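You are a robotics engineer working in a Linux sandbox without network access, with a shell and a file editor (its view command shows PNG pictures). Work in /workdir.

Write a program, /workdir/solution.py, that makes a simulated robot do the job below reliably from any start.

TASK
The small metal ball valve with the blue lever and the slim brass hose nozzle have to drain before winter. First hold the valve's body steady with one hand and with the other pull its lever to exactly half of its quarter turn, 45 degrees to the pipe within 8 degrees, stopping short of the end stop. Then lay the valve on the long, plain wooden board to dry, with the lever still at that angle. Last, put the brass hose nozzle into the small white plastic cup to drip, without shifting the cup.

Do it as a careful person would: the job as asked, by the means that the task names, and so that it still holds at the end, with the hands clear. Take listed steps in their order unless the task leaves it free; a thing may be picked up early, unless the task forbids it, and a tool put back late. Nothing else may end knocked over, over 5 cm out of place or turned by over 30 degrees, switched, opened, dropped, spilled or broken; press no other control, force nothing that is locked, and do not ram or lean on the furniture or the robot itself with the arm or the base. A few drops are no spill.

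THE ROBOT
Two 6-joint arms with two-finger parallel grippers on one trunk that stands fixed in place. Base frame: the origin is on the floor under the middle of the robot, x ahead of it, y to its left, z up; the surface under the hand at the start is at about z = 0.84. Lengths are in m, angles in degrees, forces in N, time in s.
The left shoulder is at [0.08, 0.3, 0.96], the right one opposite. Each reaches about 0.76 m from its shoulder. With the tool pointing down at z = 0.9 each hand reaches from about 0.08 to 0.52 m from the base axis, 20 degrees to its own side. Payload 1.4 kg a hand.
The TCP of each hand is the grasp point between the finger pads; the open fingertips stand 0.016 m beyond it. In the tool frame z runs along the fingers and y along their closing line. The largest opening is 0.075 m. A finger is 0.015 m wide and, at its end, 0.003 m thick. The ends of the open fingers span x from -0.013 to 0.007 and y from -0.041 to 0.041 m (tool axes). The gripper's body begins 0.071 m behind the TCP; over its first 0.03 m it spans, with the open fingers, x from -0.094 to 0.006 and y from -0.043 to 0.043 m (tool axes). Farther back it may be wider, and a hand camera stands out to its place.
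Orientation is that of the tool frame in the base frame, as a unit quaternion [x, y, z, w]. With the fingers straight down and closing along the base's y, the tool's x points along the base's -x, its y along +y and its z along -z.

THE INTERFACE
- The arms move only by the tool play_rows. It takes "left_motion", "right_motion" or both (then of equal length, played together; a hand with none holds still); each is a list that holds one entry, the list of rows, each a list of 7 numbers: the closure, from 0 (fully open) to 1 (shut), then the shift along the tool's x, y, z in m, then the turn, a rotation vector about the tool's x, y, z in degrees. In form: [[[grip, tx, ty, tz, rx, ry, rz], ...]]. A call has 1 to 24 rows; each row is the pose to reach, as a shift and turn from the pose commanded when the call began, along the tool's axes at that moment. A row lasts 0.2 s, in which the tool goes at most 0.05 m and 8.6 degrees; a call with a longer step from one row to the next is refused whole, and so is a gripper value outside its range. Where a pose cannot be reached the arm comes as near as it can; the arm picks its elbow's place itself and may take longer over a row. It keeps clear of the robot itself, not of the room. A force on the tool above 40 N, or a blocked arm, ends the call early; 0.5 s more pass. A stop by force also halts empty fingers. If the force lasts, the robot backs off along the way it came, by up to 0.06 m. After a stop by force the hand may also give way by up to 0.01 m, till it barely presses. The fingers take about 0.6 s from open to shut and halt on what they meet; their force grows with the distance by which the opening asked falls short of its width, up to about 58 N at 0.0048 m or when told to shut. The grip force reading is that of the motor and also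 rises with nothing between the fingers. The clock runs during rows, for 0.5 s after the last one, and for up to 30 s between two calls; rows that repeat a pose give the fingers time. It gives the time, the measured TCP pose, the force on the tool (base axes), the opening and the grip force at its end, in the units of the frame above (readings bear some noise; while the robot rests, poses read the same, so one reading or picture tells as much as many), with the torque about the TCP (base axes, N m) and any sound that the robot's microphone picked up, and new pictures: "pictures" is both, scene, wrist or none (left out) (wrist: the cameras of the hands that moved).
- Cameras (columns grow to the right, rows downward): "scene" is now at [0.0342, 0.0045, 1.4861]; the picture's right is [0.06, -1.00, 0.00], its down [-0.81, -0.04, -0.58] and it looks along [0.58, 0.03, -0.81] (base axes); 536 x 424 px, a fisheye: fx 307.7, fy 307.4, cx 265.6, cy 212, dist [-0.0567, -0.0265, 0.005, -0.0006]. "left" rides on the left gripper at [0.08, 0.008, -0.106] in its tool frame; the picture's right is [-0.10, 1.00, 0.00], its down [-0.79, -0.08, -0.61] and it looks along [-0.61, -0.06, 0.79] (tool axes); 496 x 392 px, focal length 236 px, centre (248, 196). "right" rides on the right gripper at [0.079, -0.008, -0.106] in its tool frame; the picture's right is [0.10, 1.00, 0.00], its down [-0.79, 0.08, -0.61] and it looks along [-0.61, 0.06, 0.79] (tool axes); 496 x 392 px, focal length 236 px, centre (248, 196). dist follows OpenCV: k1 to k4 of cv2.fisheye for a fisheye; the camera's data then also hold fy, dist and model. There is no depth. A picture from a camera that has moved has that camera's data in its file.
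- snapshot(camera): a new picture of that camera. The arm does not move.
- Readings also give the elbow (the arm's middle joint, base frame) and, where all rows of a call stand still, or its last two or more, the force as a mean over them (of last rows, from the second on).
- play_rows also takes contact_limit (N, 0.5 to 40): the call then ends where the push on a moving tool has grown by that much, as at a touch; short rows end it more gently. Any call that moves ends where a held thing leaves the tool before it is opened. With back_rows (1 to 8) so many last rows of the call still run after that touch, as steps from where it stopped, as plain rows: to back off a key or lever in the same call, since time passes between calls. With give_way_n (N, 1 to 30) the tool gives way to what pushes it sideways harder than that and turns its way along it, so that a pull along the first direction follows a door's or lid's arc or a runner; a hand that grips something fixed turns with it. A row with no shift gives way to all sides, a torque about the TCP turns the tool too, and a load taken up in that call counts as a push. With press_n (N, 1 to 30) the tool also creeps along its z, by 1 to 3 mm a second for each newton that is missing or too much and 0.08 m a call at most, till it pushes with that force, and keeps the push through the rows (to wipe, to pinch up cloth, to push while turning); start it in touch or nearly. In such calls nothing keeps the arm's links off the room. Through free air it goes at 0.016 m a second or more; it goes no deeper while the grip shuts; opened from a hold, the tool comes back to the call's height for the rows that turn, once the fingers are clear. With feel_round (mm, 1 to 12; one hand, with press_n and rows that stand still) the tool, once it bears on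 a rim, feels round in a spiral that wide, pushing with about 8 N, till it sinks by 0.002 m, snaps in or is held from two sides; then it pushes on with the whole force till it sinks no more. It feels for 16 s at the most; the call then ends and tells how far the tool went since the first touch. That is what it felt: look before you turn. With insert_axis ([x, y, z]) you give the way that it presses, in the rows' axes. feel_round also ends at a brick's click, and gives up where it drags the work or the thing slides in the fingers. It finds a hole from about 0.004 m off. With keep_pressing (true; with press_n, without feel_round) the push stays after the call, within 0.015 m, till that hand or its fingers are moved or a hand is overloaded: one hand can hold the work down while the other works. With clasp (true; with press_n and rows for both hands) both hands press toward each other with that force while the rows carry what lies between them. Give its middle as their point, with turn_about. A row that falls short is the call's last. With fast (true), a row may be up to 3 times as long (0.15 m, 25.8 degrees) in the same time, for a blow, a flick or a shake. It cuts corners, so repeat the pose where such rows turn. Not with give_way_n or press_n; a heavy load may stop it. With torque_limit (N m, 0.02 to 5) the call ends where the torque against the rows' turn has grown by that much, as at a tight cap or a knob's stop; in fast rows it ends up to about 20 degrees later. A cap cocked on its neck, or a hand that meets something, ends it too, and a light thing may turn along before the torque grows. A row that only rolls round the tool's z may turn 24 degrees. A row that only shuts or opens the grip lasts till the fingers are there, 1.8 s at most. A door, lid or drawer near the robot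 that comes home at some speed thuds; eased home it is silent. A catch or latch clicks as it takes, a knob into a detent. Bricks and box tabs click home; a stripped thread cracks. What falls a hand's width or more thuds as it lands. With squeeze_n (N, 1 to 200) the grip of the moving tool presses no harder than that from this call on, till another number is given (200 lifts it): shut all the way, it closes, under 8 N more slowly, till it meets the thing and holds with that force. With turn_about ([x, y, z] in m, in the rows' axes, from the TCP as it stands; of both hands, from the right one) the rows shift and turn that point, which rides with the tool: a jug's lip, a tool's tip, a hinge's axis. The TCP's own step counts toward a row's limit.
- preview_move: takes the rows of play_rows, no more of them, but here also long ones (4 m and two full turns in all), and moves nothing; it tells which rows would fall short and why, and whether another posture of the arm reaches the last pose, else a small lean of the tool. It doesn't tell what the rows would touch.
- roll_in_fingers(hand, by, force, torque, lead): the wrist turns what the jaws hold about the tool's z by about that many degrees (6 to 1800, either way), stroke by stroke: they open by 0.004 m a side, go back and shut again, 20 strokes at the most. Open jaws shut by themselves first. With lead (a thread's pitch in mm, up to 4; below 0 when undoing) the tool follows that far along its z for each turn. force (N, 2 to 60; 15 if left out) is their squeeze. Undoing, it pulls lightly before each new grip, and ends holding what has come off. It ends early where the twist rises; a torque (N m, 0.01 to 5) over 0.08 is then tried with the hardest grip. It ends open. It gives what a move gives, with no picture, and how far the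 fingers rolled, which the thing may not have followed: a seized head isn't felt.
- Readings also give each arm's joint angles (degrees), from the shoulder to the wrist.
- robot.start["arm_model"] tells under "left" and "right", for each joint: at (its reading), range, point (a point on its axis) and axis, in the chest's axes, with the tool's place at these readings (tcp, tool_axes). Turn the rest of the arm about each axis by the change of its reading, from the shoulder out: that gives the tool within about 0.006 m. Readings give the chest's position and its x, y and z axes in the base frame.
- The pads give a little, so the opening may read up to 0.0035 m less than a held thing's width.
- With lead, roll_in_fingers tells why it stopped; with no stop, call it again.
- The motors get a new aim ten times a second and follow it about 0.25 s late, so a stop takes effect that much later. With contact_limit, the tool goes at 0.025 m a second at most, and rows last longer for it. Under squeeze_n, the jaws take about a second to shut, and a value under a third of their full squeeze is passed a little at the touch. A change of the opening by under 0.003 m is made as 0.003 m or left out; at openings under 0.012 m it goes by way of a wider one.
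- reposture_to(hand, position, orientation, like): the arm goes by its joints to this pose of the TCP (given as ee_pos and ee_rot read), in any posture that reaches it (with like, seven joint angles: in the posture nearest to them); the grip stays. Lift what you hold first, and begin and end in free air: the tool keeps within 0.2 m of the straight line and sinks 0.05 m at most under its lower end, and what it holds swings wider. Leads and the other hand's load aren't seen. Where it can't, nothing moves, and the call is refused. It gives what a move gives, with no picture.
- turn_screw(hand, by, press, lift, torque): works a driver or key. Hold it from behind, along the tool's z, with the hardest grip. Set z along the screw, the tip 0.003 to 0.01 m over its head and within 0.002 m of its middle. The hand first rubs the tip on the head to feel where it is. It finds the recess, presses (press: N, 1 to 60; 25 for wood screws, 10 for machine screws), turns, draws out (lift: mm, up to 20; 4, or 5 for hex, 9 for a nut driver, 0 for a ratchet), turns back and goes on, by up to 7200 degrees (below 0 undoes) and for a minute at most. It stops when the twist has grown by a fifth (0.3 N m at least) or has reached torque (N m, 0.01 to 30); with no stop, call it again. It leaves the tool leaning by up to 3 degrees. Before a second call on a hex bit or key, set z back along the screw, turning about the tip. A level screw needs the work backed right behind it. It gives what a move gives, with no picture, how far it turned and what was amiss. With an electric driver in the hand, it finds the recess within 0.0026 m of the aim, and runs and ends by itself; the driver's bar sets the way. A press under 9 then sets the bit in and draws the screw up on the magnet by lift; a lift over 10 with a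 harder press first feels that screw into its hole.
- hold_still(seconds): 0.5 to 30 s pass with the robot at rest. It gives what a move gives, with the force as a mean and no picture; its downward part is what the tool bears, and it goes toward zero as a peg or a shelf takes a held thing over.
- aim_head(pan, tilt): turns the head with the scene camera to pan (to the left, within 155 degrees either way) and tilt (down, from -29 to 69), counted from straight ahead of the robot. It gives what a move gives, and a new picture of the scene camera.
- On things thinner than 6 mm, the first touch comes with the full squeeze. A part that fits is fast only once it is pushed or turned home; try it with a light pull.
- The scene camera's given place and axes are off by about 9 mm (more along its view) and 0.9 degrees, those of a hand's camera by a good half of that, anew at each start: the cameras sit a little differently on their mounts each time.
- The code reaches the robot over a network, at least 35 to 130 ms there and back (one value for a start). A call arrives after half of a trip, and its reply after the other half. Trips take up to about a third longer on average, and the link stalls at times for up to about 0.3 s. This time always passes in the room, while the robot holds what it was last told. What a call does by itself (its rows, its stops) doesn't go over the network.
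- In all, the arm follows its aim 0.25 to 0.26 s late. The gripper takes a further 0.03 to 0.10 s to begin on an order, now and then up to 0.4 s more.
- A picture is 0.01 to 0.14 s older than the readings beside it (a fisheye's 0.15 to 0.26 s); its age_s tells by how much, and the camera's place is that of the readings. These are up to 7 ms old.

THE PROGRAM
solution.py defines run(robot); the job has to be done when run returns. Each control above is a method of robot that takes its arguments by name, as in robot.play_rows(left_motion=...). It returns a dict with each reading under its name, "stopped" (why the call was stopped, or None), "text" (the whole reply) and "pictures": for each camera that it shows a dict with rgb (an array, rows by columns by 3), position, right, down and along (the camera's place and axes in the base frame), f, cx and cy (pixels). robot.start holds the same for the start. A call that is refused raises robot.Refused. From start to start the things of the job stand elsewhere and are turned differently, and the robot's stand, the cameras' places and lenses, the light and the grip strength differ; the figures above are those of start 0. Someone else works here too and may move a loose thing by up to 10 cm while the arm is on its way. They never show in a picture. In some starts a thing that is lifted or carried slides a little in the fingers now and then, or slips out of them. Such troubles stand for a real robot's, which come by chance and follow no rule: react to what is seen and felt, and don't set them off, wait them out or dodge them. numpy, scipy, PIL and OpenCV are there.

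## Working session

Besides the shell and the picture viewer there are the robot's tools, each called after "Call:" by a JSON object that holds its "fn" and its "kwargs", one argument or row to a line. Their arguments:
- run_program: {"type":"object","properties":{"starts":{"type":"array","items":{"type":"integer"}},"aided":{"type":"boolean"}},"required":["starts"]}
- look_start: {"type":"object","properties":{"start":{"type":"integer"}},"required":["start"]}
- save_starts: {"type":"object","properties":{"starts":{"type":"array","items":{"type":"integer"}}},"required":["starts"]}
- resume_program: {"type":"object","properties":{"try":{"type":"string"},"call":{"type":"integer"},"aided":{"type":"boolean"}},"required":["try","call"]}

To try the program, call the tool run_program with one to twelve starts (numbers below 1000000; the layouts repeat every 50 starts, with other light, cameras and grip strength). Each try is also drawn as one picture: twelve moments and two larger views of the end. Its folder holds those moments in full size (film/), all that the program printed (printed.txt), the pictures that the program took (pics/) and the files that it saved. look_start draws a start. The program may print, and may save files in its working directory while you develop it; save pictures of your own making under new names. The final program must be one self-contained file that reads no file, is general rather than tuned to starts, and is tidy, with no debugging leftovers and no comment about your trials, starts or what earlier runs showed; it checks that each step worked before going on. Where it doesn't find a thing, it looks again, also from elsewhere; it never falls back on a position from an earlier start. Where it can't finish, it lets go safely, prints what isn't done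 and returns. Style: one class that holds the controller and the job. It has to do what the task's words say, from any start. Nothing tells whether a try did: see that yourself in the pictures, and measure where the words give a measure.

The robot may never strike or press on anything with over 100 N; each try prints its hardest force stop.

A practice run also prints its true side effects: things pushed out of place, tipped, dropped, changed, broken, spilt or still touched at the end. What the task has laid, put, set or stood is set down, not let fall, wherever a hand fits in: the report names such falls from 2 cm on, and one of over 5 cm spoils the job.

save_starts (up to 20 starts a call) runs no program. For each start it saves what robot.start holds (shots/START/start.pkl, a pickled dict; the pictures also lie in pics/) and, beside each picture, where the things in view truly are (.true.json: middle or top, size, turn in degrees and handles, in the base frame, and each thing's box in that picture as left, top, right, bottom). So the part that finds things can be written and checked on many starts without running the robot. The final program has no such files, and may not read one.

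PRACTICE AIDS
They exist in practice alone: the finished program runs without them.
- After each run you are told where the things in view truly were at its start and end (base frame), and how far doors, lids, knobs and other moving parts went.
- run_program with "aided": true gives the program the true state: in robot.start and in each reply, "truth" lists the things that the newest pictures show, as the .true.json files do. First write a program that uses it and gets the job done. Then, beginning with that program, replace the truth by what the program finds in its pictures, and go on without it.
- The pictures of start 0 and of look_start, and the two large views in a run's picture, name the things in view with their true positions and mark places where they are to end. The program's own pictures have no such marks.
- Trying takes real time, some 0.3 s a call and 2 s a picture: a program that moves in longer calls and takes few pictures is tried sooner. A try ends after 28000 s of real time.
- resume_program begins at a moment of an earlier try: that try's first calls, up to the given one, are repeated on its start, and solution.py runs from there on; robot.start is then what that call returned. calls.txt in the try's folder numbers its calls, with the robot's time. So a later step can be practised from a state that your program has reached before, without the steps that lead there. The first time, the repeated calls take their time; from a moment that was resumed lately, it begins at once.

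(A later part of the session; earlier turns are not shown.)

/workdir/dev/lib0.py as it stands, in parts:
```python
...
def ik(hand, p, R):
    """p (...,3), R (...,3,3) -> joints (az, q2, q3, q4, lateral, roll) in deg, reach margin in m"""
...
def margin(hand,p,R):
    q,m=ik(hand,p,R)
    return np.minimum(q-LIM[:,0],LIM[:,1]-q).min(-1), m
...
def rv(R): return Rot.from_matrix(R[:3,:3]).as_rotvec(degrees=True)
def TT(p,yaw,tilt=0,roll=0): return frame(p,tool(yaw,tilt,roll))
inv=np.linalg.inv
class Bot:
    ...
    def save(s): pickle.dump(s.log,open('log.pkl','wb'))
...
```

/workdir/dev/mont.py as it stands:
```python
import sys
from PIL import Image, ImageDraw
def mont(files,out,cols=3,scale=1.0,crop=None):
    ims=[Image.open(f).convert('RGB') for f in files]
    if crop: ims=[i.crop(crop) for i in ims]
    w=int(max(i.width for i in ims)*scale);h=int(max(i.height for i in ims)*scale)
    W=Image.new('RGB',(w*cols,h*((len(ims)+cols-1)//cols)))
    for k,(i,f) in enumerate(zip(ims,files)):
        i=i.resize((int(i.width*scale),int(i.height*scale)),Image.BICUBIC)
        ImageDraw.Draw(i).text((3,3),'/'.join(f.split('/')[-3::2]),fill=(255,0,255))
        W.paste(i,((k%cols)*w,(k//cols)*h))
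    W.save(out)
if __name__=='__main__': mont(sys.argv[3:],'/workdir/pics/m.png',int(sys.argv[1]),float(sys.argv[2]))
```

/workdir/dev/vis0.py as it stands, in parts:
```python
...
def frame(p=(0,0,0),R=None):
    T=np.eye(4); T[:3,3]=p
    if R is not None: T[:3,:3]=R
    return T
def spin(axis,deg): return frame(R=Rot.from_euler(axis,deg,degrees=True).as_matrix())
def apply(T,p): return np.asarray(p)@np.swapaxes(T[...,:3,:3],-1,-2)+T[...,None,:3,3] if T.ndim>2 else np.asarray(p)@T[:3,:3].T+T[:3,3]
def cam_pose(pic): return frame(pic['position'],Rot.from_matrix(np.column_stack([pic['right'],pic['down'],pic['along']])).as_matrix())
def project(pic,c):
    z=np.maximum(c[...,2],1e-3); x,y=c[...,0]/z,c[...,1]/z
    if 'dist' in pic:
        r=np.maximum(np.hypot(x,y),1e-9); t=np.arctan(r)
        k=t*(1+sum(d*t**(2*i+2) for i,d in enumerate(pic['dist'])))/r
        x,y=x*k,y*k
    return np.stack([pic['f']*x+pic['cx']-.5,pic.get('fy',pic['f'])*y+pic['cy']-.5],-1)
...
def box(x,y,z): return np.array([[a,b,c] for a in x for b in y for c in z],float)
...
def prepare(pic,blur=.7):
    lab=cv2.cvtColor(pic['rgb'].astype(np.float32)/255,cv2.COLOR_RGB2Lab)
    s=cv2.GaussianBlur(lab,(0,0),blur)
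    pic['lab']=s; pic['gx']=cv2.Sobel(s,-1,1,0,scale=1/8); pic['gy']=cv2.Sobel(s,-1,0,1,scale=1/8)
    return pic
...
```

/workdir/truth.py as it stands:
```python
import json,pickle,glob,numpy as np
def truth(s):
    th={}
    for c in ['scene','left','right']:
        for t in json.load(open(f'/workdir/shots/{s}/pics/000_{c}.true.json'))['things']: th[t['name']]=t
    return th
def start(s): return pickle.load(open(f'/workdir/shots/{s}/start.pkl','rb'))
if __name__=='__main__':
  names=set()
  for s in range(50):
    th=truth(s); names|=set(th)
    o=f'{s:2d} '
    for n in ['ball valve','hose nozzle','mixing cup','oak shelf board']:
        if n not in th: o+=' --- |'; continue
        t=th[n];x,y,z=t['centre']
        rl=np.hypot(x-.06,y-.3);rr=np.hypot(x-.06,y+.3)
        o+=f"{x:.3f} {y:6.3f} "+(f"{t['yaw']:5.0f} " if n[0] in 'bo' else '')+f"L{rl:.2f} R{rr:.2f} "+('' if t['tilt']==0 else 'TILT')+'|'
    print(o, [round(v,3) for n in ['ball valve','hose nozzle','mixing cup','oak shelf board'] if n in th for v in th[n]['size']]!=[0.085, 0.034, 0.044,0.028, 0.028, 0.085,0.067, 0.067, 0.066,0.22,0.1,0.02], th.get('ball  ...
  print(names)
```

```bash
cd /workdir; head -64 runs/006_start20/printed.txt | cut -c1-330; ls runs/006_start20/pics | grep png | tr '\n' ' '
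```

```text
   TRUE ([0.513, -0.108, 0.862], 55.0, 0) 0.0
 l err [ 0.6  1.  -5.8] [-0.   0.7  0.1] lag [ 0.6  1.  -5.8] [-0.   0.7  0.1] F [-2.5, 0.0, -2.4] [0.02, -0.07, 0.01] w 0.075 0.1
 r err [-0.5  0.5 -7.4] [0.  0.8 0.1] lag [-0.5  0.5 -7.4] [0.  0.8 0.1] F [-3.1, -1.3, -1.9] [0.01, -0.07, 0.02] w 0.075 0.0
right hand would fall short: row 2 (row 2: joint 4 at its end (1 is at the shoulder); short by 0.335 m and 0.0 degrees; no clear posture reaches the last pose from here)
 r err [ 1.1 -2.8  1.5] [-0.2 -0.2 -0.8] lag [ 1.1 -2.8  1.5] [-0.2 -0.2 -0.8] F [1.4, 0.0, 2.2] [-0.08, 0.07, -0.11] w 0.075 0.0
 r err [ 1.6 -2.1  4.5] [-0.  -0.5 -0.6] lag [ 1.6 -2.1  4.5] [-0.  -0.5 -0.6] F [0.6, -0.4, 3.0] [-0.08, 0.13, -0.06] w 0.075 0.1
  fix r err [-0.3 -1.1 -1. ] [-0.2  0.1 -0. ] lag [ 1.4 -3.2  3.5] [-0.2 -0.5 -0.6] F [-3.3, -0.8, 0.5] [-0.04, 0.0, -0.05] w 0.075 0.1
  fix r err [-1.   0.6 -1.8] [-0.2  0.3  0.1] lag [ 0.4 -2.6  1.7] [-0.4 -0.1 -0.5] F [-3.1, -0.1, 0.3] [-0.04, -0.01, -0.02] w 0.075 0.1
  fix r err [-0.3  0.1 -1.4] [0.  0.2 0. ] lag [ 0.2 -2.5  0.3] [-0.4  0.1 -0.4] F [-4.2, -0.3, -1.2] [-0.03, -0.03, -0.06] w 0.075 0.1
see 0.47 [  4.9  -0.7 -12. ] [-3.2  2.  -0.6]
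 r err [-4.5 -2.4 -0.6] [-0.   0.3  0.1] lag [-4.5 -2.4 -0.6] [-0.   0.3  0.1] F [-7.2, -3.4, -0.3] [-0.03, 0.07, 0.1] w 0.075 0.0
  fix r err [ 2.5 -0.   1.4] [ 0.2 -0.3  0. ] lag [-2.  -2.5  0.8] [0.1 0.  0.1] F [-4.3, -1.3, 0.4] [0.02, 0.04, 0.06] w 0.075 0.0
  fix r err [3.  1.5 1.7] [ 0.2 -0.5  0.2] lag [ 0.9 -1.   2.6] [ 0.4 -0.5  0.3] F [2.9, -1.0, 1.4] [-0.01, 0.12, 0.09] w 0.075 0.0
see 0.46 [-0.8  0.5  1.9] [-0.9  0.6  0.3]
 r err [-3.  -2.3  0.4] [ 0.   0.3 -0.2] lag [-3.  -2.3  0.4] [ 0.   0.3 -0.2] F [-6.6, -2.2, -0.4] [0.02, 0.07, 0.04] w 0.075 0.0
  fix r err [ 1.3 -0.8  1.4] [ 0.2 -0.  -0.1] lag [-1.7 -3.   1.9] [ 0.2  0.3 -0.3] F [-6.4, -2.8, 1.2] [0.02, -0.01, 0.05] w 0.075 0.0
  fix r err [2.2 1.7 1.7] [ 0.  -0.6  0.4] lag [ 0.5 -1.3  3.6] [ 0.2 -0.2  0.1] F [-1.2, -0.9, 0.7] [0.0, 0.06, 0.05] w 0.075 0.1
see 0.47 [0.7 0.9 1.5] [ 0.1 -1.6  0.3]
shut r err [1.  1.4 0.6] [-0.1  1.2  0.1] lag [ 0.2 -0.8  3.4] [ 0.2 -0.1  0.1] F [0.5, -1.5, 1.2] [-0.01, 0.04, -0.02] w 0.0256 56.2
   TRUE ([0.515, -0.108, 0.862], 54.0, 0) 0.0
 r err [ -9.5  -4.7 -17.6] [-1.1  2.7 -0.2] lag [ -9.5  -4.7 -17.6] [-1.1  2.7 -0.2] F [-6.7, -2.1, -5.4] [0.05, -0.06, 0.08] w 0.0256 56.0
   TRUE ([0.505, -0.112, 0.919], 54.0, 3) 0.0
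 r err [ -2.1  -7.4 -12.3] [-2.4  1.5 -1. ] lag [ -2.1  -7.4 -12.3] [-2.4  1.5 -1. ] F [-5.9, -2.0, -5.1] [-0.15, -0.04, -0.07] w 0.0256 55.5
  fix r err [ 0.7 -0.9 -3.5] [-0.8  0.2  0. ] lag [ -1.4  -8.2 -15.8] [-3.1  1.7 -1. ] F [2.6, -0.1, -4.1] [-0.11, -0.05, -0.04] w 0.0256 55.8
   TRUE ([0.399, -0.022, 0.974], 99.0, 3) 0.0
 l err [ 0.5 13.9 -4.5] [0.6 0.4 4.2] lag [ 0.5 13.9 -4.5] [0.6 0.4 4.2] F [-7.3, 4.8, -7.8] [0.01, -0.09, 0.07] w 0.075 0.1
  fix l err [-1.2  7.3 -3.8] [ 0.1 -0.2  2. ] lag [-0.7 21.2 -8.3] [0.7 0.2 6.2] F [-3.1, 3.5, -2.2] [0.07, -0.02, 0.04] w 0.075 0.0
see 0.62 [ 5.2 -4.3  2.5] [ 2.2 -0.6  2.3]
 l err [  0.4  17.9 -13.2] [1.4 0.6 5.3] lag [  0.4  17.9 -13.2] [1.4 0.6 5.3] F [5.5, -2.7, 2.4] [0.07, 0.03, -0.03] w 0.0529 0.0
  fix l err [0.5 3.4 4.5] [-0.8 -0.5  1.1] lag [ 1.  21.2 -8.7] [0.5 0.1 6.4] F [-6.9, 4.0, -5.1] [-0.06, -0.09, 0.06] w 0.0529 0.0
see 0.62 [-1.  -1.6  1.4] [-0.5  1.6  0.1]
 l err [ 0.3 21.3 -5.4] [0.5 0.1 5.4] lag [ 0.3 21.3 -5.4] [0.5 0.1 5.4] F [2.3, 0.1, 2.0] [-0.02, 0.08, -0.06] w 0.0529 0.1
  fix l err [ 3.6  2.  -4.3] [0.2 0.4 0.7] lag [ 3.9 23.3 -9.7] [0.7 0.4 6.1] F [-6.1, 3.1, -3.3] [-0.01, -0.06, 0.12] w 0.0529 0.1
  fix l err [ 1.3 -0.3 -2.2] [0.3 0.2 0.1] lag [  5.2  23.1 -11.9] [1.  0.7 6.2] F [-4.0, 3.4, -4.2] [-0.12, -0.06, 0.06] w 0.0529 0.1
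   TRUE ([0.399, -0.022, 0.975], 99.0, 3) -0.0
shut l err [-4.1 -1.1 -1.3] [ 0.3  1.2 -0.5] lag [ -0.2  22.3 -11. ] [1.  1.6 5.6] F [2.7, -0.6, 2.8] [0.08, 0.12, 0.02] w 0.0137 55.9
 r err [ 3.6  0.1 -2.4] [-0.6 -0.6  0.1] lag [  1.5  -7.2 -14.7] [-3.   0.9 -0.9] F [-0.1, -0.2, -4.1] [0.03, -0.04, -0.02] w 0.0256 56.1
   TRUE ([0.401, -0.021, 0.976], 99.0, 3) 0.0
5 l err [-0.5  0.9 -0.1] [ 0.2 -0.2  2. ] lag [  1.2  23.1 -11.1] [1.4 1.4 7.6] F [-6.2, 2.2, 1.4] [0.01, 0.0, 0.29] w 0.0137 56.2
 r err [ 3.2  0.1 -2.1] [-0.4 -0.2 -0.2] lag [  1.1  -7.2 -14.4] [-2.8  1.3 -1.2] F [0.1, -0.5, -3.5] [-0.05, -0.09, -0.21] w 0.0256 56.1
   TRUE ([0.401, -0.021, 0.976], 99.0, 3) 2.2
10 l err [-1.4  0.8  1.1] [-0.2  0.1  1.8] lag [  2.2  22.7 -10. ] [1.1 1.5 7.4] F [-7.1, 2.8, 0.3] [-0.29, -0.12, 0.42] w 0.0137 55.6
 r err [ 2.4  0.8 -1.3] [ 0.1  0.7 -0.9] lag [  0.3  -6.5 -13.6] [-2.3  2.2 -1.9] F [-0.1, -0.8, -3.8] [0.19, 0.04, -0.35] w 0.0256 55.5
   TRUE ([0.401, -0.021, 0.977], 98.0, 4) 6.1
15 l err [-3.4  0.3  2.2] [-0.5  0.3  2.5] lag [ 2.1 21.8 -8.9] [0.9 1.7 8.1] F [-9.3, 4.7, -5.2] [-0.47, -0.04, 0.51] w 0.0137 56.2
 r err [ 1.6  1.5 -0.2] [ 0.7  1.3 -1.6] lag [ -0.5  -5.8 -12.5] [-1.6  2.9 -2.6] F [1.2, -2.5, -3.8] [0.26, 0.09, -0.53] w 0.0256 56.2
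   TRUE ([0.4, -0.02, 0.978], 97.0, 4) 9.2
20 l err [-3.   0.4  3.3] [-0.8  1.   2.9] lag [ 4.3 21.3 -7.8] [0.8 2.3 8.5] F [-8.8, 4.3, -4.0] [-0.5, -0.05, 0.84] w 0.0137 56.1
 r err [2.5 1.9 0.8] [ 1.2  2.  -2.6] lag [  0.4  -5.4 -11.5] [-1.1  3.6 -3.5] F [-0.1, -0.8, -3.0] [0.47, 0.1, -0.82] w 0.0256 56.1
   TRUE ([0.402, -0.02, 0.98], 96.0, 4) 11.2
30 l err [-4.6  2.6  5. ] [-1.8  1.6  3.9] lag [ 6.2 21.9 -6.2] [0.  2.6 9.4] F [-7.8, 2.8, -4.1] [-0.75, 0.03, 1.22] w 0.0145 56.1
 r err [3.4 3.  2.7] [ 2.2  2.5 -3.1] lag [ 1.3 -4.3 -9.6] [-0.2  4.1 -4. ] F [0.4, -1.8, -4.6] [0.81, -0.01, -1.13] w 0.0258 56.3
   TRUE ([0.404, -0.018, 0.982], 94.0, 4) 16.1
40 l err [-8.1  4.6  5.6] [-2.7  1.7  8.5] lag [ 5.7 21.8 -5.8] [-0.7  2.6 14. ] F [-3.0, 2.5, -1.7] [-0.82, 0.28, 1.37] w 0.0149 55.9
 r err [4.9 3.4 3.1] [ 2.5  2.2 -3. ] lag [ 2.8 -3.9 -9.2] [ 0.2  3.8 -3.9] F [-0.3, -0.8, -4.2] [0.92, -0.26, -1.22] w 0.026 55.5
   TRUE ([0.405, -0.018, 0.982], 94.0, 3) 20.0
45 l err [-10.6   5.7   5.7] [-2.6  1.7 13.1] lag [ 4.8 21.5 -5.8] [-0.6  2.5 18.6] F [-2.4, 1.1, -1.3] [-0.81, 0.28, 1.38] w 0.0149 56.3
 r err [5.  3.3 3.2] [ 2.4  2.1 -3. ] lag [ 2.9 -4.  -9.1] [ 0.1  3.7 -3.9] F [0.7, -0.7, -4.8] [0.96, -0.35, -1.32] w 0.026 56.2
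   TRUE ([0.405, -0.018, 0.982], 94.0, 3) 20.3
50 l err [-12.3   6.5   5.3] [-3.1  1.3 17.4] lag [ 4.3 20.9 -6.2] [-1.   2.1 22.8] F [7.2, -1.8, 3.2] [-0.74, 0.49, 1.4] w 0.0151 55.4
 r err [5.4 3.  2.9] [ 2.2  1.7 -2.9] lag [ 3.3 -4.3 -9.4] [-0.1  3.4 -3.8] F [-1.0, -1.1, -3.6] [0.91, -0.51, -1.26] w 0.026 56.2
   TRUE ([0.405, -0.018, 0.982], 94.0, 3) 20.9
open l err [-21.5  13.4   0.2] [-1.2  0.3 13.4] lag [ -4.9  27.8 -11.3] [ 0.9  0.8 18.9] F [2.9, 2.2, 2.5] [-0.4, -0.09, 0.11] w 0.0519 0.0
 r err [ 6.5 -8.  -1.5] [-0.6  0.5 -2.1] lag [  4.4 -15.3 -13.8] [-3.   2.1 -3.1] F [1.4, -3.5, -3.5] [0.39, 0.17, -0.18] w 0.0256 56.1
000_left.png 000_right.png 000_scene.png 001_scene.png 002_scene.png 012_right.png 016_right.png 021_right.png 023_right.png 025_right.png 029_right.png 030_scene.png 033_left.png 037_left.png 041_left.png 042_right.png 043_scene.png 045_scene.png 047_scene.png 049_scene.png 051_scene.png 053_scene.png 055_scene.png 057_scene.png 059_scene.png 061_scene.png 062_left.png 063_right.png 065_scene.png 068_left.png 
```

View /workdir/runs/006_start20/film.png

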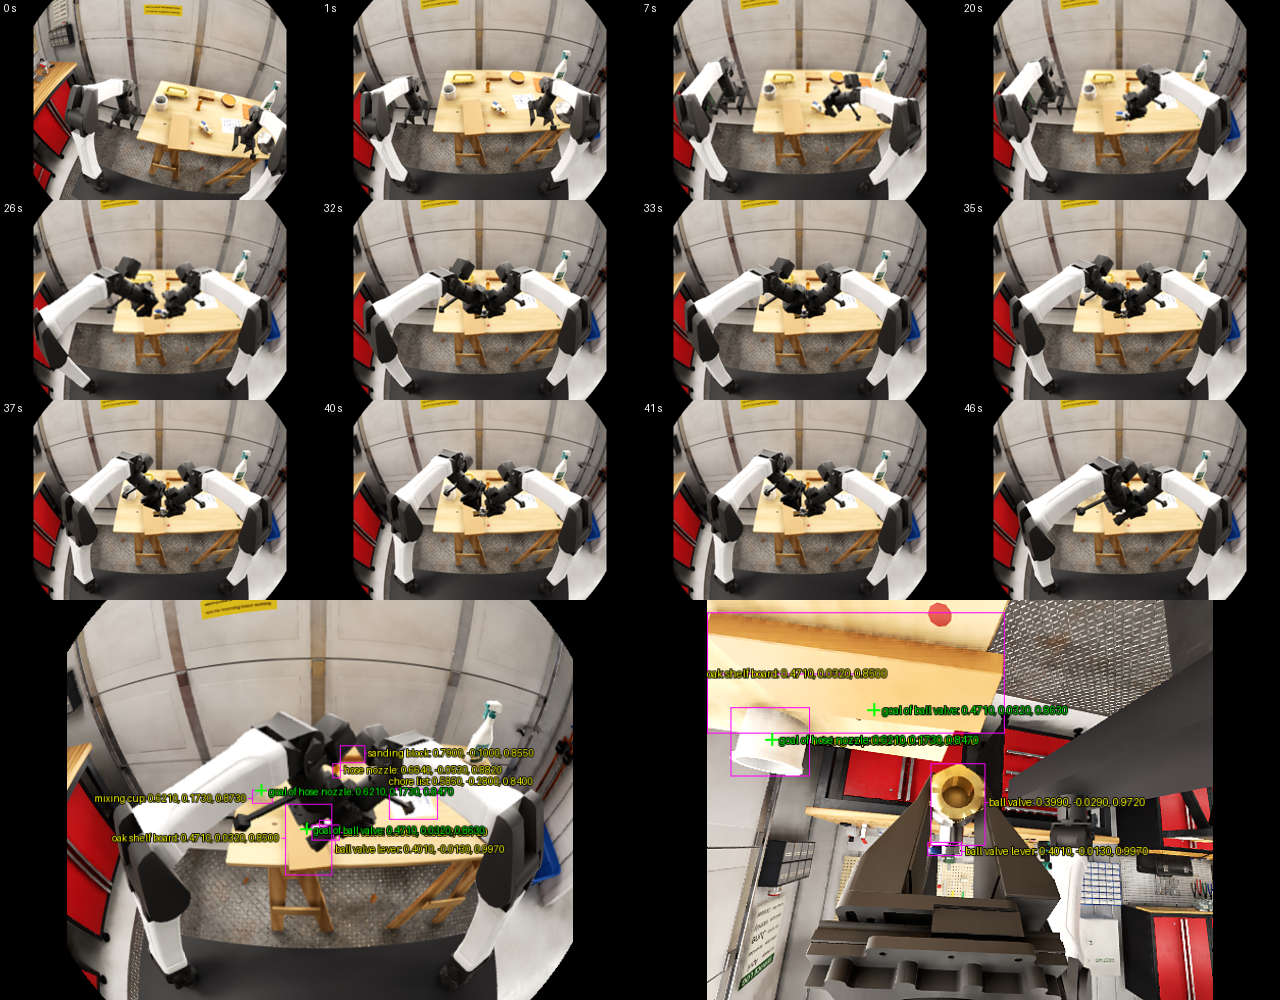

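```bash
cd /workdir; python3 -c "
import pickle
log=pickle.load(open('runs/006_start20/log.pkl','rb'))
import numpy as np
for l in log[7:]:
    t=l[3]['text'].split('\n')
    print(l[1],[x for x in t if not any(x.startswith(k) for k in ['left_e','right_e','left_w','right_w','left_m','right_m','left_g','right_g','chest','head','truth','right_j'])])
" | cut -c1-420; python3 dev/mont.py 3 1 runs/006_start20/pics/{037_left,041_left,062_left,042_right,063_right,061_scene}.png
```

```text
scene ['t: 20.9', 'left_joint angles: [-0.6, 25.2, 0.0, 73.7, 81.4, 90.5, -0.4]', "right joints allow a turn about the tool's z of: [190.0, -40.0]"]
left ['t: 24.7', 'left_joint angles: [34.9, 29.5, 0.0, 44.4, 87.4, 73.4, -40.5]', 'left hand out of reach, approached as far as the arm can: row 1 (row 1: joint 4 at its end (1 is at the shoulder); short by 0.008 m and 2.0 degrees)', "left joints allow a turn about the tool's z of: [70.0, 0.0]"]
left ['t: 26.9', 'left_joint angles: [30.8, 10.5, 0.0, 86.5, 48.5, 61.0, -37.2]', "left joints allow a turn about the tool's z of: [80.0, -160.0]"]
left ['t: 29.6', 'left_joint angles: [33.9, 17.0, 0.0, 85.9, 43.7, 61.7, -34.5]', "left joints allow a turn about the tool's z of: [80.0, -160.0]"]
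right ['t: 29.6', 'left_joint angles: [33.9, 17.0, 0.0, 85.9, 43.7, 61.7, -34.5]', "left joints allow a turn about the tool's z of: [80.0, -160.0]"]
scene ['t: 29.6', 'left_joint angles: [33.9, 17.0, 0.0, 85.9, 43.7, 61.7, -34.5]', "left joints allow a turn about the tool's z of: [80.0, -160.0]"]
scene ['t: 31.7', 'left_joint angles: [34.1, 17.0, 0.0, 85.6, 44.9, 60.9, -34.6]', "left joints allow a turn about the tool's z of: [80.0, -160.0]"]
scene ['t: 32.8', 'left_joint angles: [33.4, 18.4, 0.0, 83.3, 47.6, 59.1, -38.4]', "left joints allow a turn about the tool's z of: [70.0, -160.0]"]
scene ['t: 33.8', 'left_joint angles: [32.4, 21.1, 0.0, 79.1, 52.5, 55.4, -44.5]', "left joints allow a turn about the tool's z of: [70.0, -170.0]"]
scene ['t: 34.8', 'left_joint angles: [31.6, 23.6, 0.0, 75.2, 57.2, 52.7, -49.8]', "left joints allow a turn about the tool's z of: [60.0, -180.0]"]
scene ['t: 35.8', 'left_joint angles: [30.7, 27.2, 0.0, 69.4, 63.5, 49.9, -55.8]', "left joints allow a turn about the tool's z of: [50.0, -180.0]"]
scene ['t: 37.0', 'left_joint angles: [29.3, 34.6, 0.0, 57.3, 76.7, 45.7, -68.9]', "left joints allow a turn about the tool's z of: [40.0, -200.0]"]
scene ['t: 38.5', 'left_joint angles: [28.6, 39.6, 0.0, 49.3, 85.2, 43.6, -77.2]', 'left hand out of reach, approached as far as the arm can: row 3 (row 3: joint 4 at its end (1 is at the shoulder); short by 0.003 m and 4.0 degrees)', "left joints allow a turn about the tool's z of: [30.0, 0.0]"]
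scene ['t: 39.5', 'left_joint angles: [28.6, 39.9, 0.0, 48.8, 85.7, 43.5, -77.8]', 'left hand out of reach, approached as far as the arm can: row 2 (row 2: joint 4 at its end (1 is at the shoulder); short by 0.003 m and 4.0 degrees)', "left joints allow a turn about the tool's z of: [30.0, 0.0]"]
scene ['t: 40.5', 'left_joint angles: [28.5, 40.0, 0.0, 48.8, 85.8, 43.2, -78.9]', 'left hand out of reach, approached as far as the arm can: row 2 (row 2: joint 4 at its end (1 is at the shoulder); short by 0.003 m and 4.0 degrees)', "left joints allow a turn about the tool's z of: [30.0, 0.0]"]
left ['t: 40.5', 'left_joint angles: [28.5, 40.0, 0.0, 48.8, 85.8, 43.2, -78.9]', 'left hand out of reach, approached as far as the arm can: row 2 (row 2: joint 4 at its end (1 is at the shoulder); short by 0.003 m and 4.0 degrees)', "left joints allow a turn about the tool's z of: [30.0, 0.0]"]
right ['t: 40.5', 'left_joint angles: [28.5, 40.0, 0.0, 48.8, 85.8, 43.2, -78.9]', 'left hand out of reach, approached as far as the arm can: row 2 (row 2: joint 4 at its end (1 is at the shoulder); short by 0.003 m and 4.0 degrees)', "left joints allow a turn about the tool's z of: [30.0, 0.0]"]
scene ['t: 42.5', 'left_joint angles: [29.0, 40.0, 0.0, 49.2, 89.4, 45.0, -84.2]', "left joints allow a turn about the tool's z of: [30.0, 0.0]"]
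left ['t: 45.6', 'left_joint angles: [43.4, 27.2, 0.0, 62.6, 73.5, 86.0, -18.2]', "left joints allow a turn about the tool's z of: [100.0, -140.0]"]
```

View /workdir/pics/m.png

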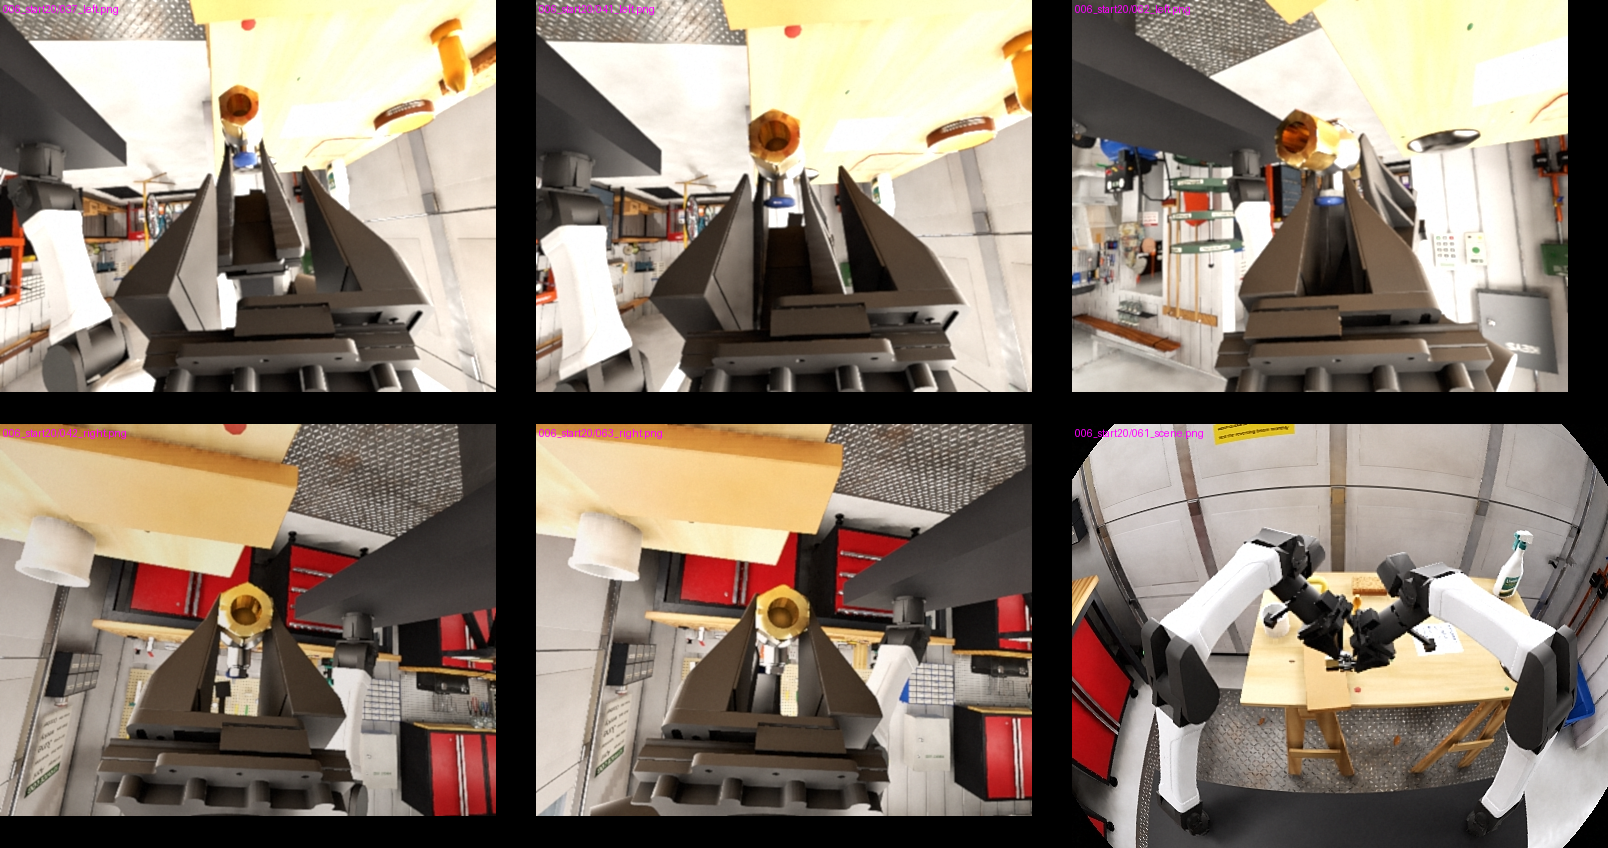

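```bash
cd /workdir/dev; cat > t3.py <<'E'
import sys; sys.path.insert(0,'/workdir')
exec(open('vis0.py').read()); exec(open('lib0.py').read())
from truth import *
out=[]
for s in range(12):
    d=start(s); o=f'{s} '
    for h in ('right','left'):
        pic=d['pictures'][h]; T=inv(frame(d[h+'_ee_pos'],Rot.from_quat(d[h+'_ee_rot']).as_matrix()))@cam_pose(pic)
        o+=f"{(T[:3,3]*1000).round(1)} {rv(inv(spin('y',-37.7)@spin('z',90))@T).round(1)} f{pic['f']} {pic['cx']} {pic['rgb'].shape[:2]} "
        if h=='right':
            im=cv2.resize(pic['rgb'],None,fx=3,fy=3,interpolation=cv2.INTER_CUBIC)
            for y in (-.0375,.0375):
                u=(project(pic,apply(inv(T),[0,y,.016]))+.5)*3; cv2.circle(im,tuple(u.astype(int)),3,(255,0,255),-1)
            out.append(im[130*3:210*3,150*3:350*3])
    print(o,d['pictures']['scene']['f'])
cv2.imwrite('../pics/z.png',np.vstack([np.hstack(out[i:i+2]) for i in range(0,8,2)])[...,::-1])
E
python3 t3.py
```

```text
0 [  78.    -8.2 -106.2] [ 0.1  3.3 -4.4] f236.0 248.0 (392, 496) [  79.5    6.6 -105.1] [-0.  -3.4  4.5] f236.0 248.0 (392, 496)  307.7
1 [  80.7   -7.7 -106.1] [ 0.   3.4 -4.4] f236.0 248.0 (392, 496) [  79.4    8.5 -105.3] [-0.  -3.4  4.4] f236.0 248.0 (392, 496)  307.7
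2 [  82.6   -7.6 -104.7] [ 0.1  3.4 -4.3] f236.0 248.0 (392, 496) [  79.8    8.5 -105.6] [-0.  -3.4  4.5] f236.0 248.0 (392, 496)  307.7
3 [  80.4   -6.6 -106.1] [-0.1  3.4 -4.5] f236.0 248.0 (392, 496) [  79.6    8.2 -105.4] [-0.1 -3.4  4.4] f236.0 248.0 (392, 496)  307.7
4 [  78.7   -8.2 -106.2] [-0.   3.3 -4.4] f236.0 248.0 (392, 496) [  79.4    7.5 -105.8] [-0.  -3.5  4.4] f236.0 248.0 (392, 496)  307.7
5 [  80.3   -8.  -106.3] [-0.   3.6 -4.3] f236.0 248.0 (392, 496) [  79.9    8.2 -105.5] [-0.  -3.4  4.5] f236.0 248.0 (392, 496)  307.7
6 [  79.1   -9.1 -106. ] [-0.1  3.6 -4.5] f236.0 248.0 (392, 496) [  79.6    7.1 -105.4] [-0.  -3.4  4.4] f236.0 248.0 (392, 496)  307.7
7 [  79.    -8.5 -106.4] [ 0.1  3.4 -4.6] f236.0 248.0 (392, 496) [  80.2    7.1 -105.6] [-0.  -3.3  4.3] f236.0 248.0 (392, 496)  307.7
8 [  78.5   -7.6 -106.5] [-0.1  3.4 -4.4] f236.0 248.0 (392, 496) [  79.5    7.  -105.6] [-0.1 -3.4  4.4] f236.0 248.0 (392, 496)  307.7
9 [  79.2   -8.9 -106.4] [ 0.   3.4 -4.3] f236.0 248.0 (392, 496) [  79.9    7.8 -105.3] [-0.1 -3.4  4.5] f236.0 248.0 (392, 496)  307.7
10 [  80.5   -7.  -106.3] [-0.   3.3 -4.4] f236.0 248.0 (392, 496) [  79.3    8.1 -105.3] [-0.1 -3.5  4.4] f236.0 248.0 (392, 496)  307.7
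11 [  79.3   -6.8 -106.5] [-0.   3.5 -4.4] f236.0 248.0 (392, 496) [  79.4    7.9 -105.6] [-0.1 -3.4  4.6] f236.0 248.0 (392, 496)  307.7
```

View /workdir/pics/z.png

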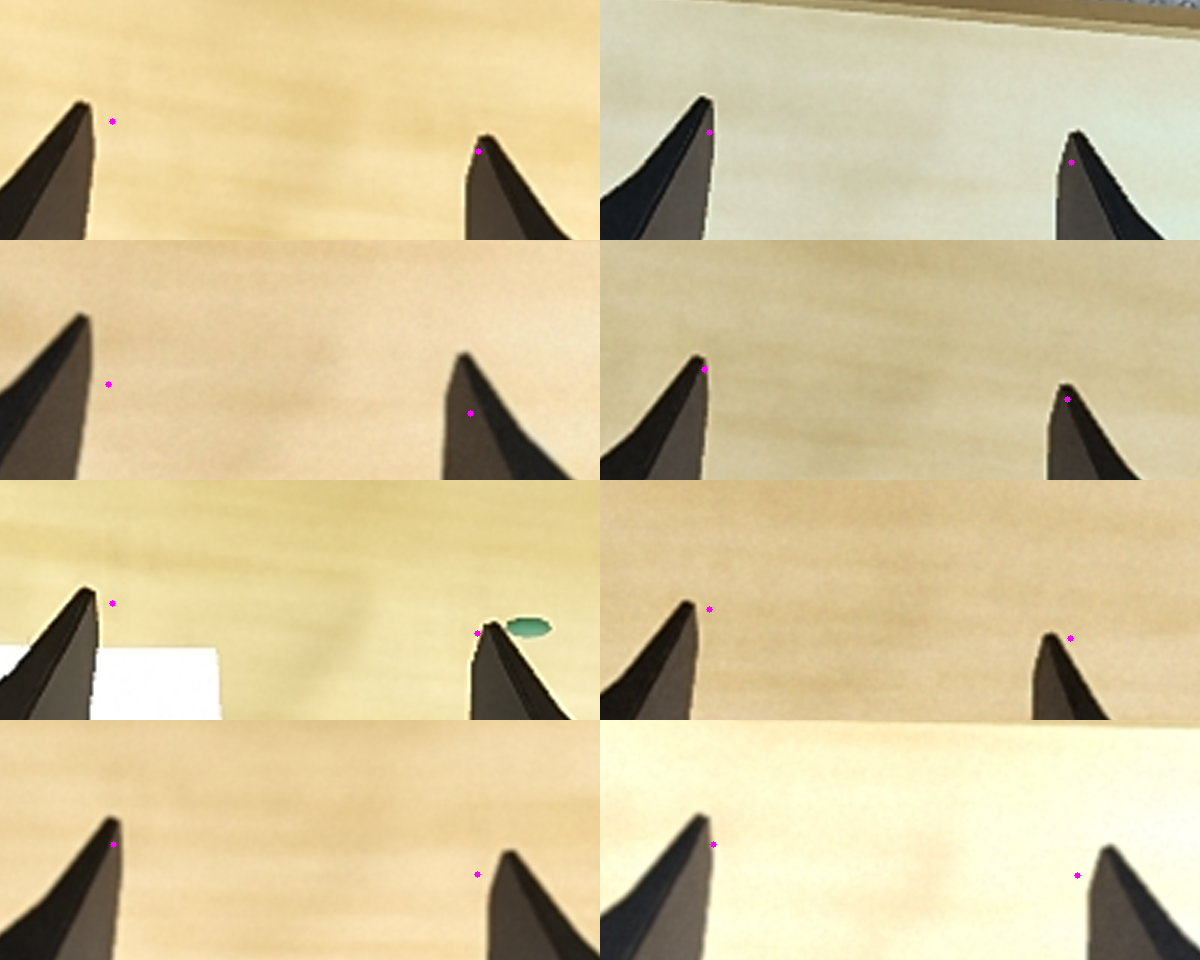

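```bash
cd /workdir/dev; cat > t4.py <<'E'
import sys; sys.path.insert(0,'/workdir')
exec(open('vis0.py').read()); exec(open('lib0.py').read())
from truth import *
from scipy import ndimage as ni
def tips(pic,T):
    out=[]
    g=pic['lab'][...,0]
    for y in (-.039,.039):
        u,v=project(pic,apply(inv(T),[.004,y,.016])).round().astype(int)
        w=g[v-22:v+45,u-40:u+41]; bg=np.median(w[:10]); 
        big=cv2.resize(w,None,fx=4,fy=4,interpolation=cv2.INTER_CUBIC)
        lab,n=ni.label(big<(bg+15)/2)
        if not n: return None
        k=np.bincount(lab[-8:].ravel(),minlength=2)[1:].argmax()+1
        r,c=np.nonzero(lab==k)
        if r.min()<8 or bg<55: return None
        m=r<r.min()+8
        out.append([(c[m].mean()+.5)/4-.5+u-40,r.min()/4-.5+v-22])
    return np.array(out)
P=[];prof=[]
for s in range(50):
    d=start(s); h='right'
    pic=prepare(d['pictures'][h]); T=inv(frame(d[h+'_ee_pos'],Rot.from_quat(d[h+'_ee_rot']).as_matrix()))@cam_pose(pic)
    t=tips(pic,T)
    if t is None: print(s,'none'); continue
    r=np.c_[(t-[247.5,195.5])/236,[1,1]]@T[:3,:3].T
    P.append(T[:3,3]+r*((.016-T[2,3])/r[:,2])[:,None])
P=np.array(P)*1000; print(P.mean(0).round(1),P.std(0).round(1), (P[:,1]-P[:,0]).std(0))
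log=pickle.load(open('../runs/005_start6/log.pkl','rb'))
l=[l for l in log if l[1]=='right'][4]; pic=prepare(l[2]['pictures']['right']); d=l[2] if 'right_ee_pos' in l[2] else l[3]
T=inv(frame(d[h+'_ee_pos'],Rot.from_quat(d[h+'_ee_rot']).as_matrix()))@cam_pose(pic)
pic=prepare([l for l in log if l[1]=='right'][1][2]['pictures']['right'])
g=pic['lab'][...,0]
for v in range(176,300,8):
    c=290+np.argmin(np.diff(g[v,290:335])); r=T[:3,:3]@[(c+.5-247.5)/236,(v-195.5)/236,1]
    print(v,c,((T[:3,3]+r*(.0375-T[1,3])/r[1])*1000).round(0),end='; ')
print(l[2].keys())
E
python3 t4.py; cd ..; python3 -c "
from PIL import Image
W=Image.new('RGB',(1400,700))
W.paste(Image.open('runs/005_start6/pics/029_right.png').crop((250,30,430,190)).resize((720,640),Image.BICUBIC),(0,0))
W.paste(Image.open('runs/006_start20/pics/061_scene.png').crop((200,120,370,270)).resize((680,600),Image.BICUBIC),(720,0))
W.save('pics/z.png')"
```

```text
[[  4.9 -40.4  16. ]
 [  4.8  38.8  16. ]] [[4.1 3.7 0. ]
 [4.1 3.9 0. ]] [5.59569369e-01 3.41851133e+00 1.14571574e-14]
176 316 [12. 38.  9.]; 184 313 [ 6. 38. 10.]; 192 312 [ 2. 38.  7.]; 200 312 [-1. 38.  4.]; 208 311 [-5. 38.  1.]; 216 311 [-8. 38. -2.]; 224 311 [-11.  38.  -6.]; 232 311 [-14.  38. -10.]; 240 312 [-16.  38. -14.]; 248 312 [-19.  38. -18.]; 256 312 [-21.  38. -21.]; 264 313 [-23.  38. -25.]; 272 313 [-25.  38. -28.]; 280 313 [-28.  38. -31.]; 288 313 [-31.  37. -34.]; 296 314 [-32.  38. -38.]; dict_keys(['stopped', 'text', 'taken', 'truth', 'pictures'])
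```

View /workdir/pics/z.png

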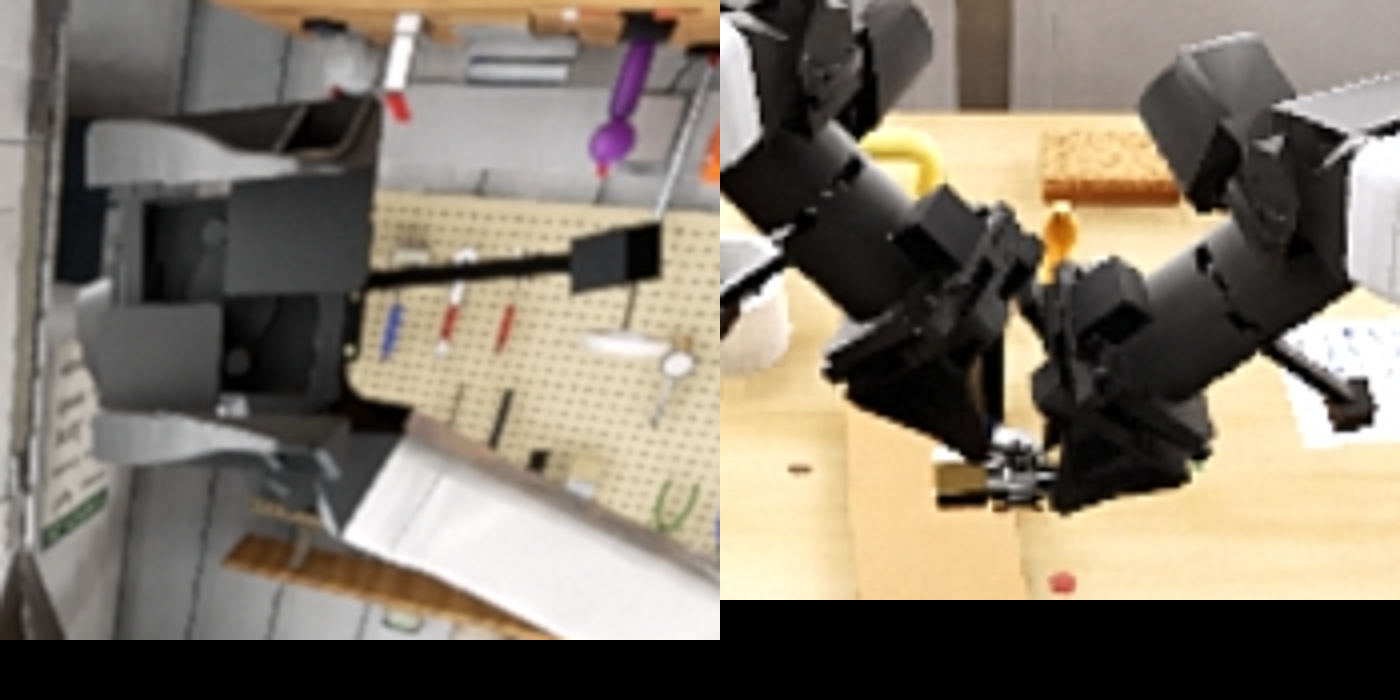

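```bash
cd /workdir/dev; cat > t5.py <<'E'
exec(open('vis0.py').read()); exec(open('lib0.py').read())
from scipy.optimize import differential_evolution
from scipy.spatial import cKDTree
def hand_pts(w):
    P=[]
    st=[(16,-3,3),(0,-12,6),(-20,-27,11),(-45,-48,17),(-71,-90,22)]
    for z,x0,t in st:
        for x in np.linspace(x0,7,max(2,int((7-x0)/15)+2)):
            for s in (1,-1): P+=[(x,s*w/2,z),(x,s*(w/2+t),z)]
    for z in (-75,-105):
        for x in np.linspace(-94,6,6):
            for y in np.linspace(-50,50,6): P.append((x,y,z))
    for z in (-130,-160,-190,-220,-250):
        for a in np.arange(8)*np.pi/4: P.append((-44+38*np.cos(a),38*np.sin(a),z))
    P+=list(box((70,100),(-22,22),(-128,-96)))
    return np.array(P,float)/1000
HP=hand_pts(45)
for t in (55,65,75):
  for gt in (25,45):
    G=TT([-.030,0,.017],0,gt); A=apply(G,hand_pts(27))
    print(t,gt,[round(cKDTree(A).query(apply(spin('z',-a)@TT([.031,0,.052],0,-t),HP))[0].min()*1000) for a in (0,45,65)])
import sys
for t in (60,70):
  L=TT([.031,0,.052],0,-t)
  Ls=np.array([spin('z',-a)@L for a in (-5,30,65)]+[L@frame([0,0,-.07]),spin('z',-45)@L@frame([0,0,-.06])])
  Gs=np.array([TT([-.030,0,.017],0,gt) for gt in (25,35,45)])
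  def parts(x):
    V=frame(x[:3],Rot.from_euler('ZYX',x[3:],degrees=True).as_matrix())
    a=V@Ls;b=V@Gs
    ml=margin('left',a[:,:3,3],a[:,:3,:3]);mr=margin('right',b[:,:3,3],b[:,:3,:3])
    low=min(apply(a,HP)[...,2].min(),apply(b,HP)[...,2].min())
    return ml[0].min(),ml[1].min(),mr[0].min(),mr[1].min(),low,a,b
  for zmax in (.97,1.02):
    def f(x):
        a,b,c,d,low,_,_=parts(x)
        return -min(a,c,b*1000,d*1000,25)+1000*max(0,.935-low)+abs(x[5])*.01+abs(x[4])*.01+abs(x[1])*10
    r=differential_evolution(f,[(.42,.55),(-.15,.1),(.9,zmax),(30,150),(-40,40),(-130,130)],seed=1,maxiter=60,popsize=12,polish=False)
    p=parts(r.x); print(t,r.x.round(3),np.round(p[:5],3))
    print(ik('left',p[5][:,:3,3],p[5][:,:3,:3])[0].round(0).tolist(),ik('right',p[6][:,:3,3],p[6][:,:3,:3])[0].round(0).tolist())
E
time python3 t5.py
```

```text
55 25 [28, 7, 3]
55 45 [39, 17, 8]
65 25 [28, 8, 4]
65 45 [39, 17, 8]
75 25 [29, 9, 2]
75 45 [39, 18, 9]
60 [ 4.2800e-01  6.7000e-02  9.7000e-01  9.0440e+01 -7.0850e+00 -7.3686e+01] [24.771  0.084 27.243  0.244  0.93 ]
[[-9.0, 5.0, 150.0, -50.0, -49.0, -91.0], [-15.0, -0.0, 116.0, 25.0, -34.0, -52.0], [-28.0, 16.0, 80.0, 63.0, -6.0, -39.0], [4.0, -11.0, 150.0, -18.0, -61.0, -74.0], [-16.0, 0.0, 95.0, 55.0, -24.0, -40.0]] [[58.0, 19.0, 130.0, -46.0, -29.0, -70.0], [54.0, 17.0, 136.0, -54.0, -16.0, -72.0], [49.0, 17.0, 140.0, -61.0, -2.0, -73.0]]
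60 [  0.491   0.      1.015  83.027  -3.918 -85.132] [25.19   0.04  25.013  0.246  0.963]
[[-15.0, 22.0, 127.0, -57.0, -52.0, -93.0], [-19.0, 13.0, 99.0, 19.0, -37.0, -49.0], [-32.0, 27.0, 59.0, 62.0, -6.0, -33.0], [-5.0, 10.0, 133.0, -41.0, -61.0, -82.0], [-20.0, 11.0, 82.0, 49.0, -27.0, -36.0]] [[48.0, 18.0, 131.0, -56.0, -29.0, -83.0], [44.0, 16.0, 135.0, -60.0, -15.0, -84.0], [39.0, 15.0, 139.0, -63.0, -1.0, -84.0]]
70 [ 4.2600e-01  8.7000e-02  9.7000e-01  9.9819e+01 -7.2970e+00 -7.7486e+01] [21.435  0.085 21.515  0.252  0.925]
[[-6.0, 8.0, 153.0, -61.0, -53.0, -92.0], [-12.0, -2.0, 119.0, 24.0, -37.0, -52.0], [-26.0, 16.0, 80.0, 67.0, -8.0, -43.0], [8.0, -9.0, 153.0, -26.0, -65.0, -74.0], [-13.0, -0.0, 97.0, 57.0, -27.0, -42.0]] [[56.0, 21.0, 132.0, -55.0, -19.0, -75.0], [52.0, 21.0, 136.0, -61.0, -5.0, -76.0], [47.0, 22.0, 138.0, -66.0, 9.0, -77.0]]
70 [ 5.47000e-01  9.80000e-02  1.01800e+00  1.02295e+02 -4.55200e+00
 -9.26180e+01] [23.896  0.036 23.895  0.171  0.955]
[[-3.0, 26.0, 126.0, -64.0, -55.0, -90.0], [-8.0, 13.0, 100.0, 17.0, -37.0, -47.0], [-21.0, 29.0, 57.0, 64.0, -4.0, -37.0], [7.0, 14.0, 132.0, -49.0, -64.0, -79.0], [-9.0, 10.0, 82.0, 48.0, -26.0, -37.0]] [[43.0, 37.0, 110.0, -61.0, -6.0, -87.0], [39.0, 36.0, 112.0, -63.0, 8.0, -87.0], [35.0, 37.0, 112.0, -64.0, 22.0, -87.0]]
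real	0m4.793s
user	0m4.693s
sys	0m0.100s
```

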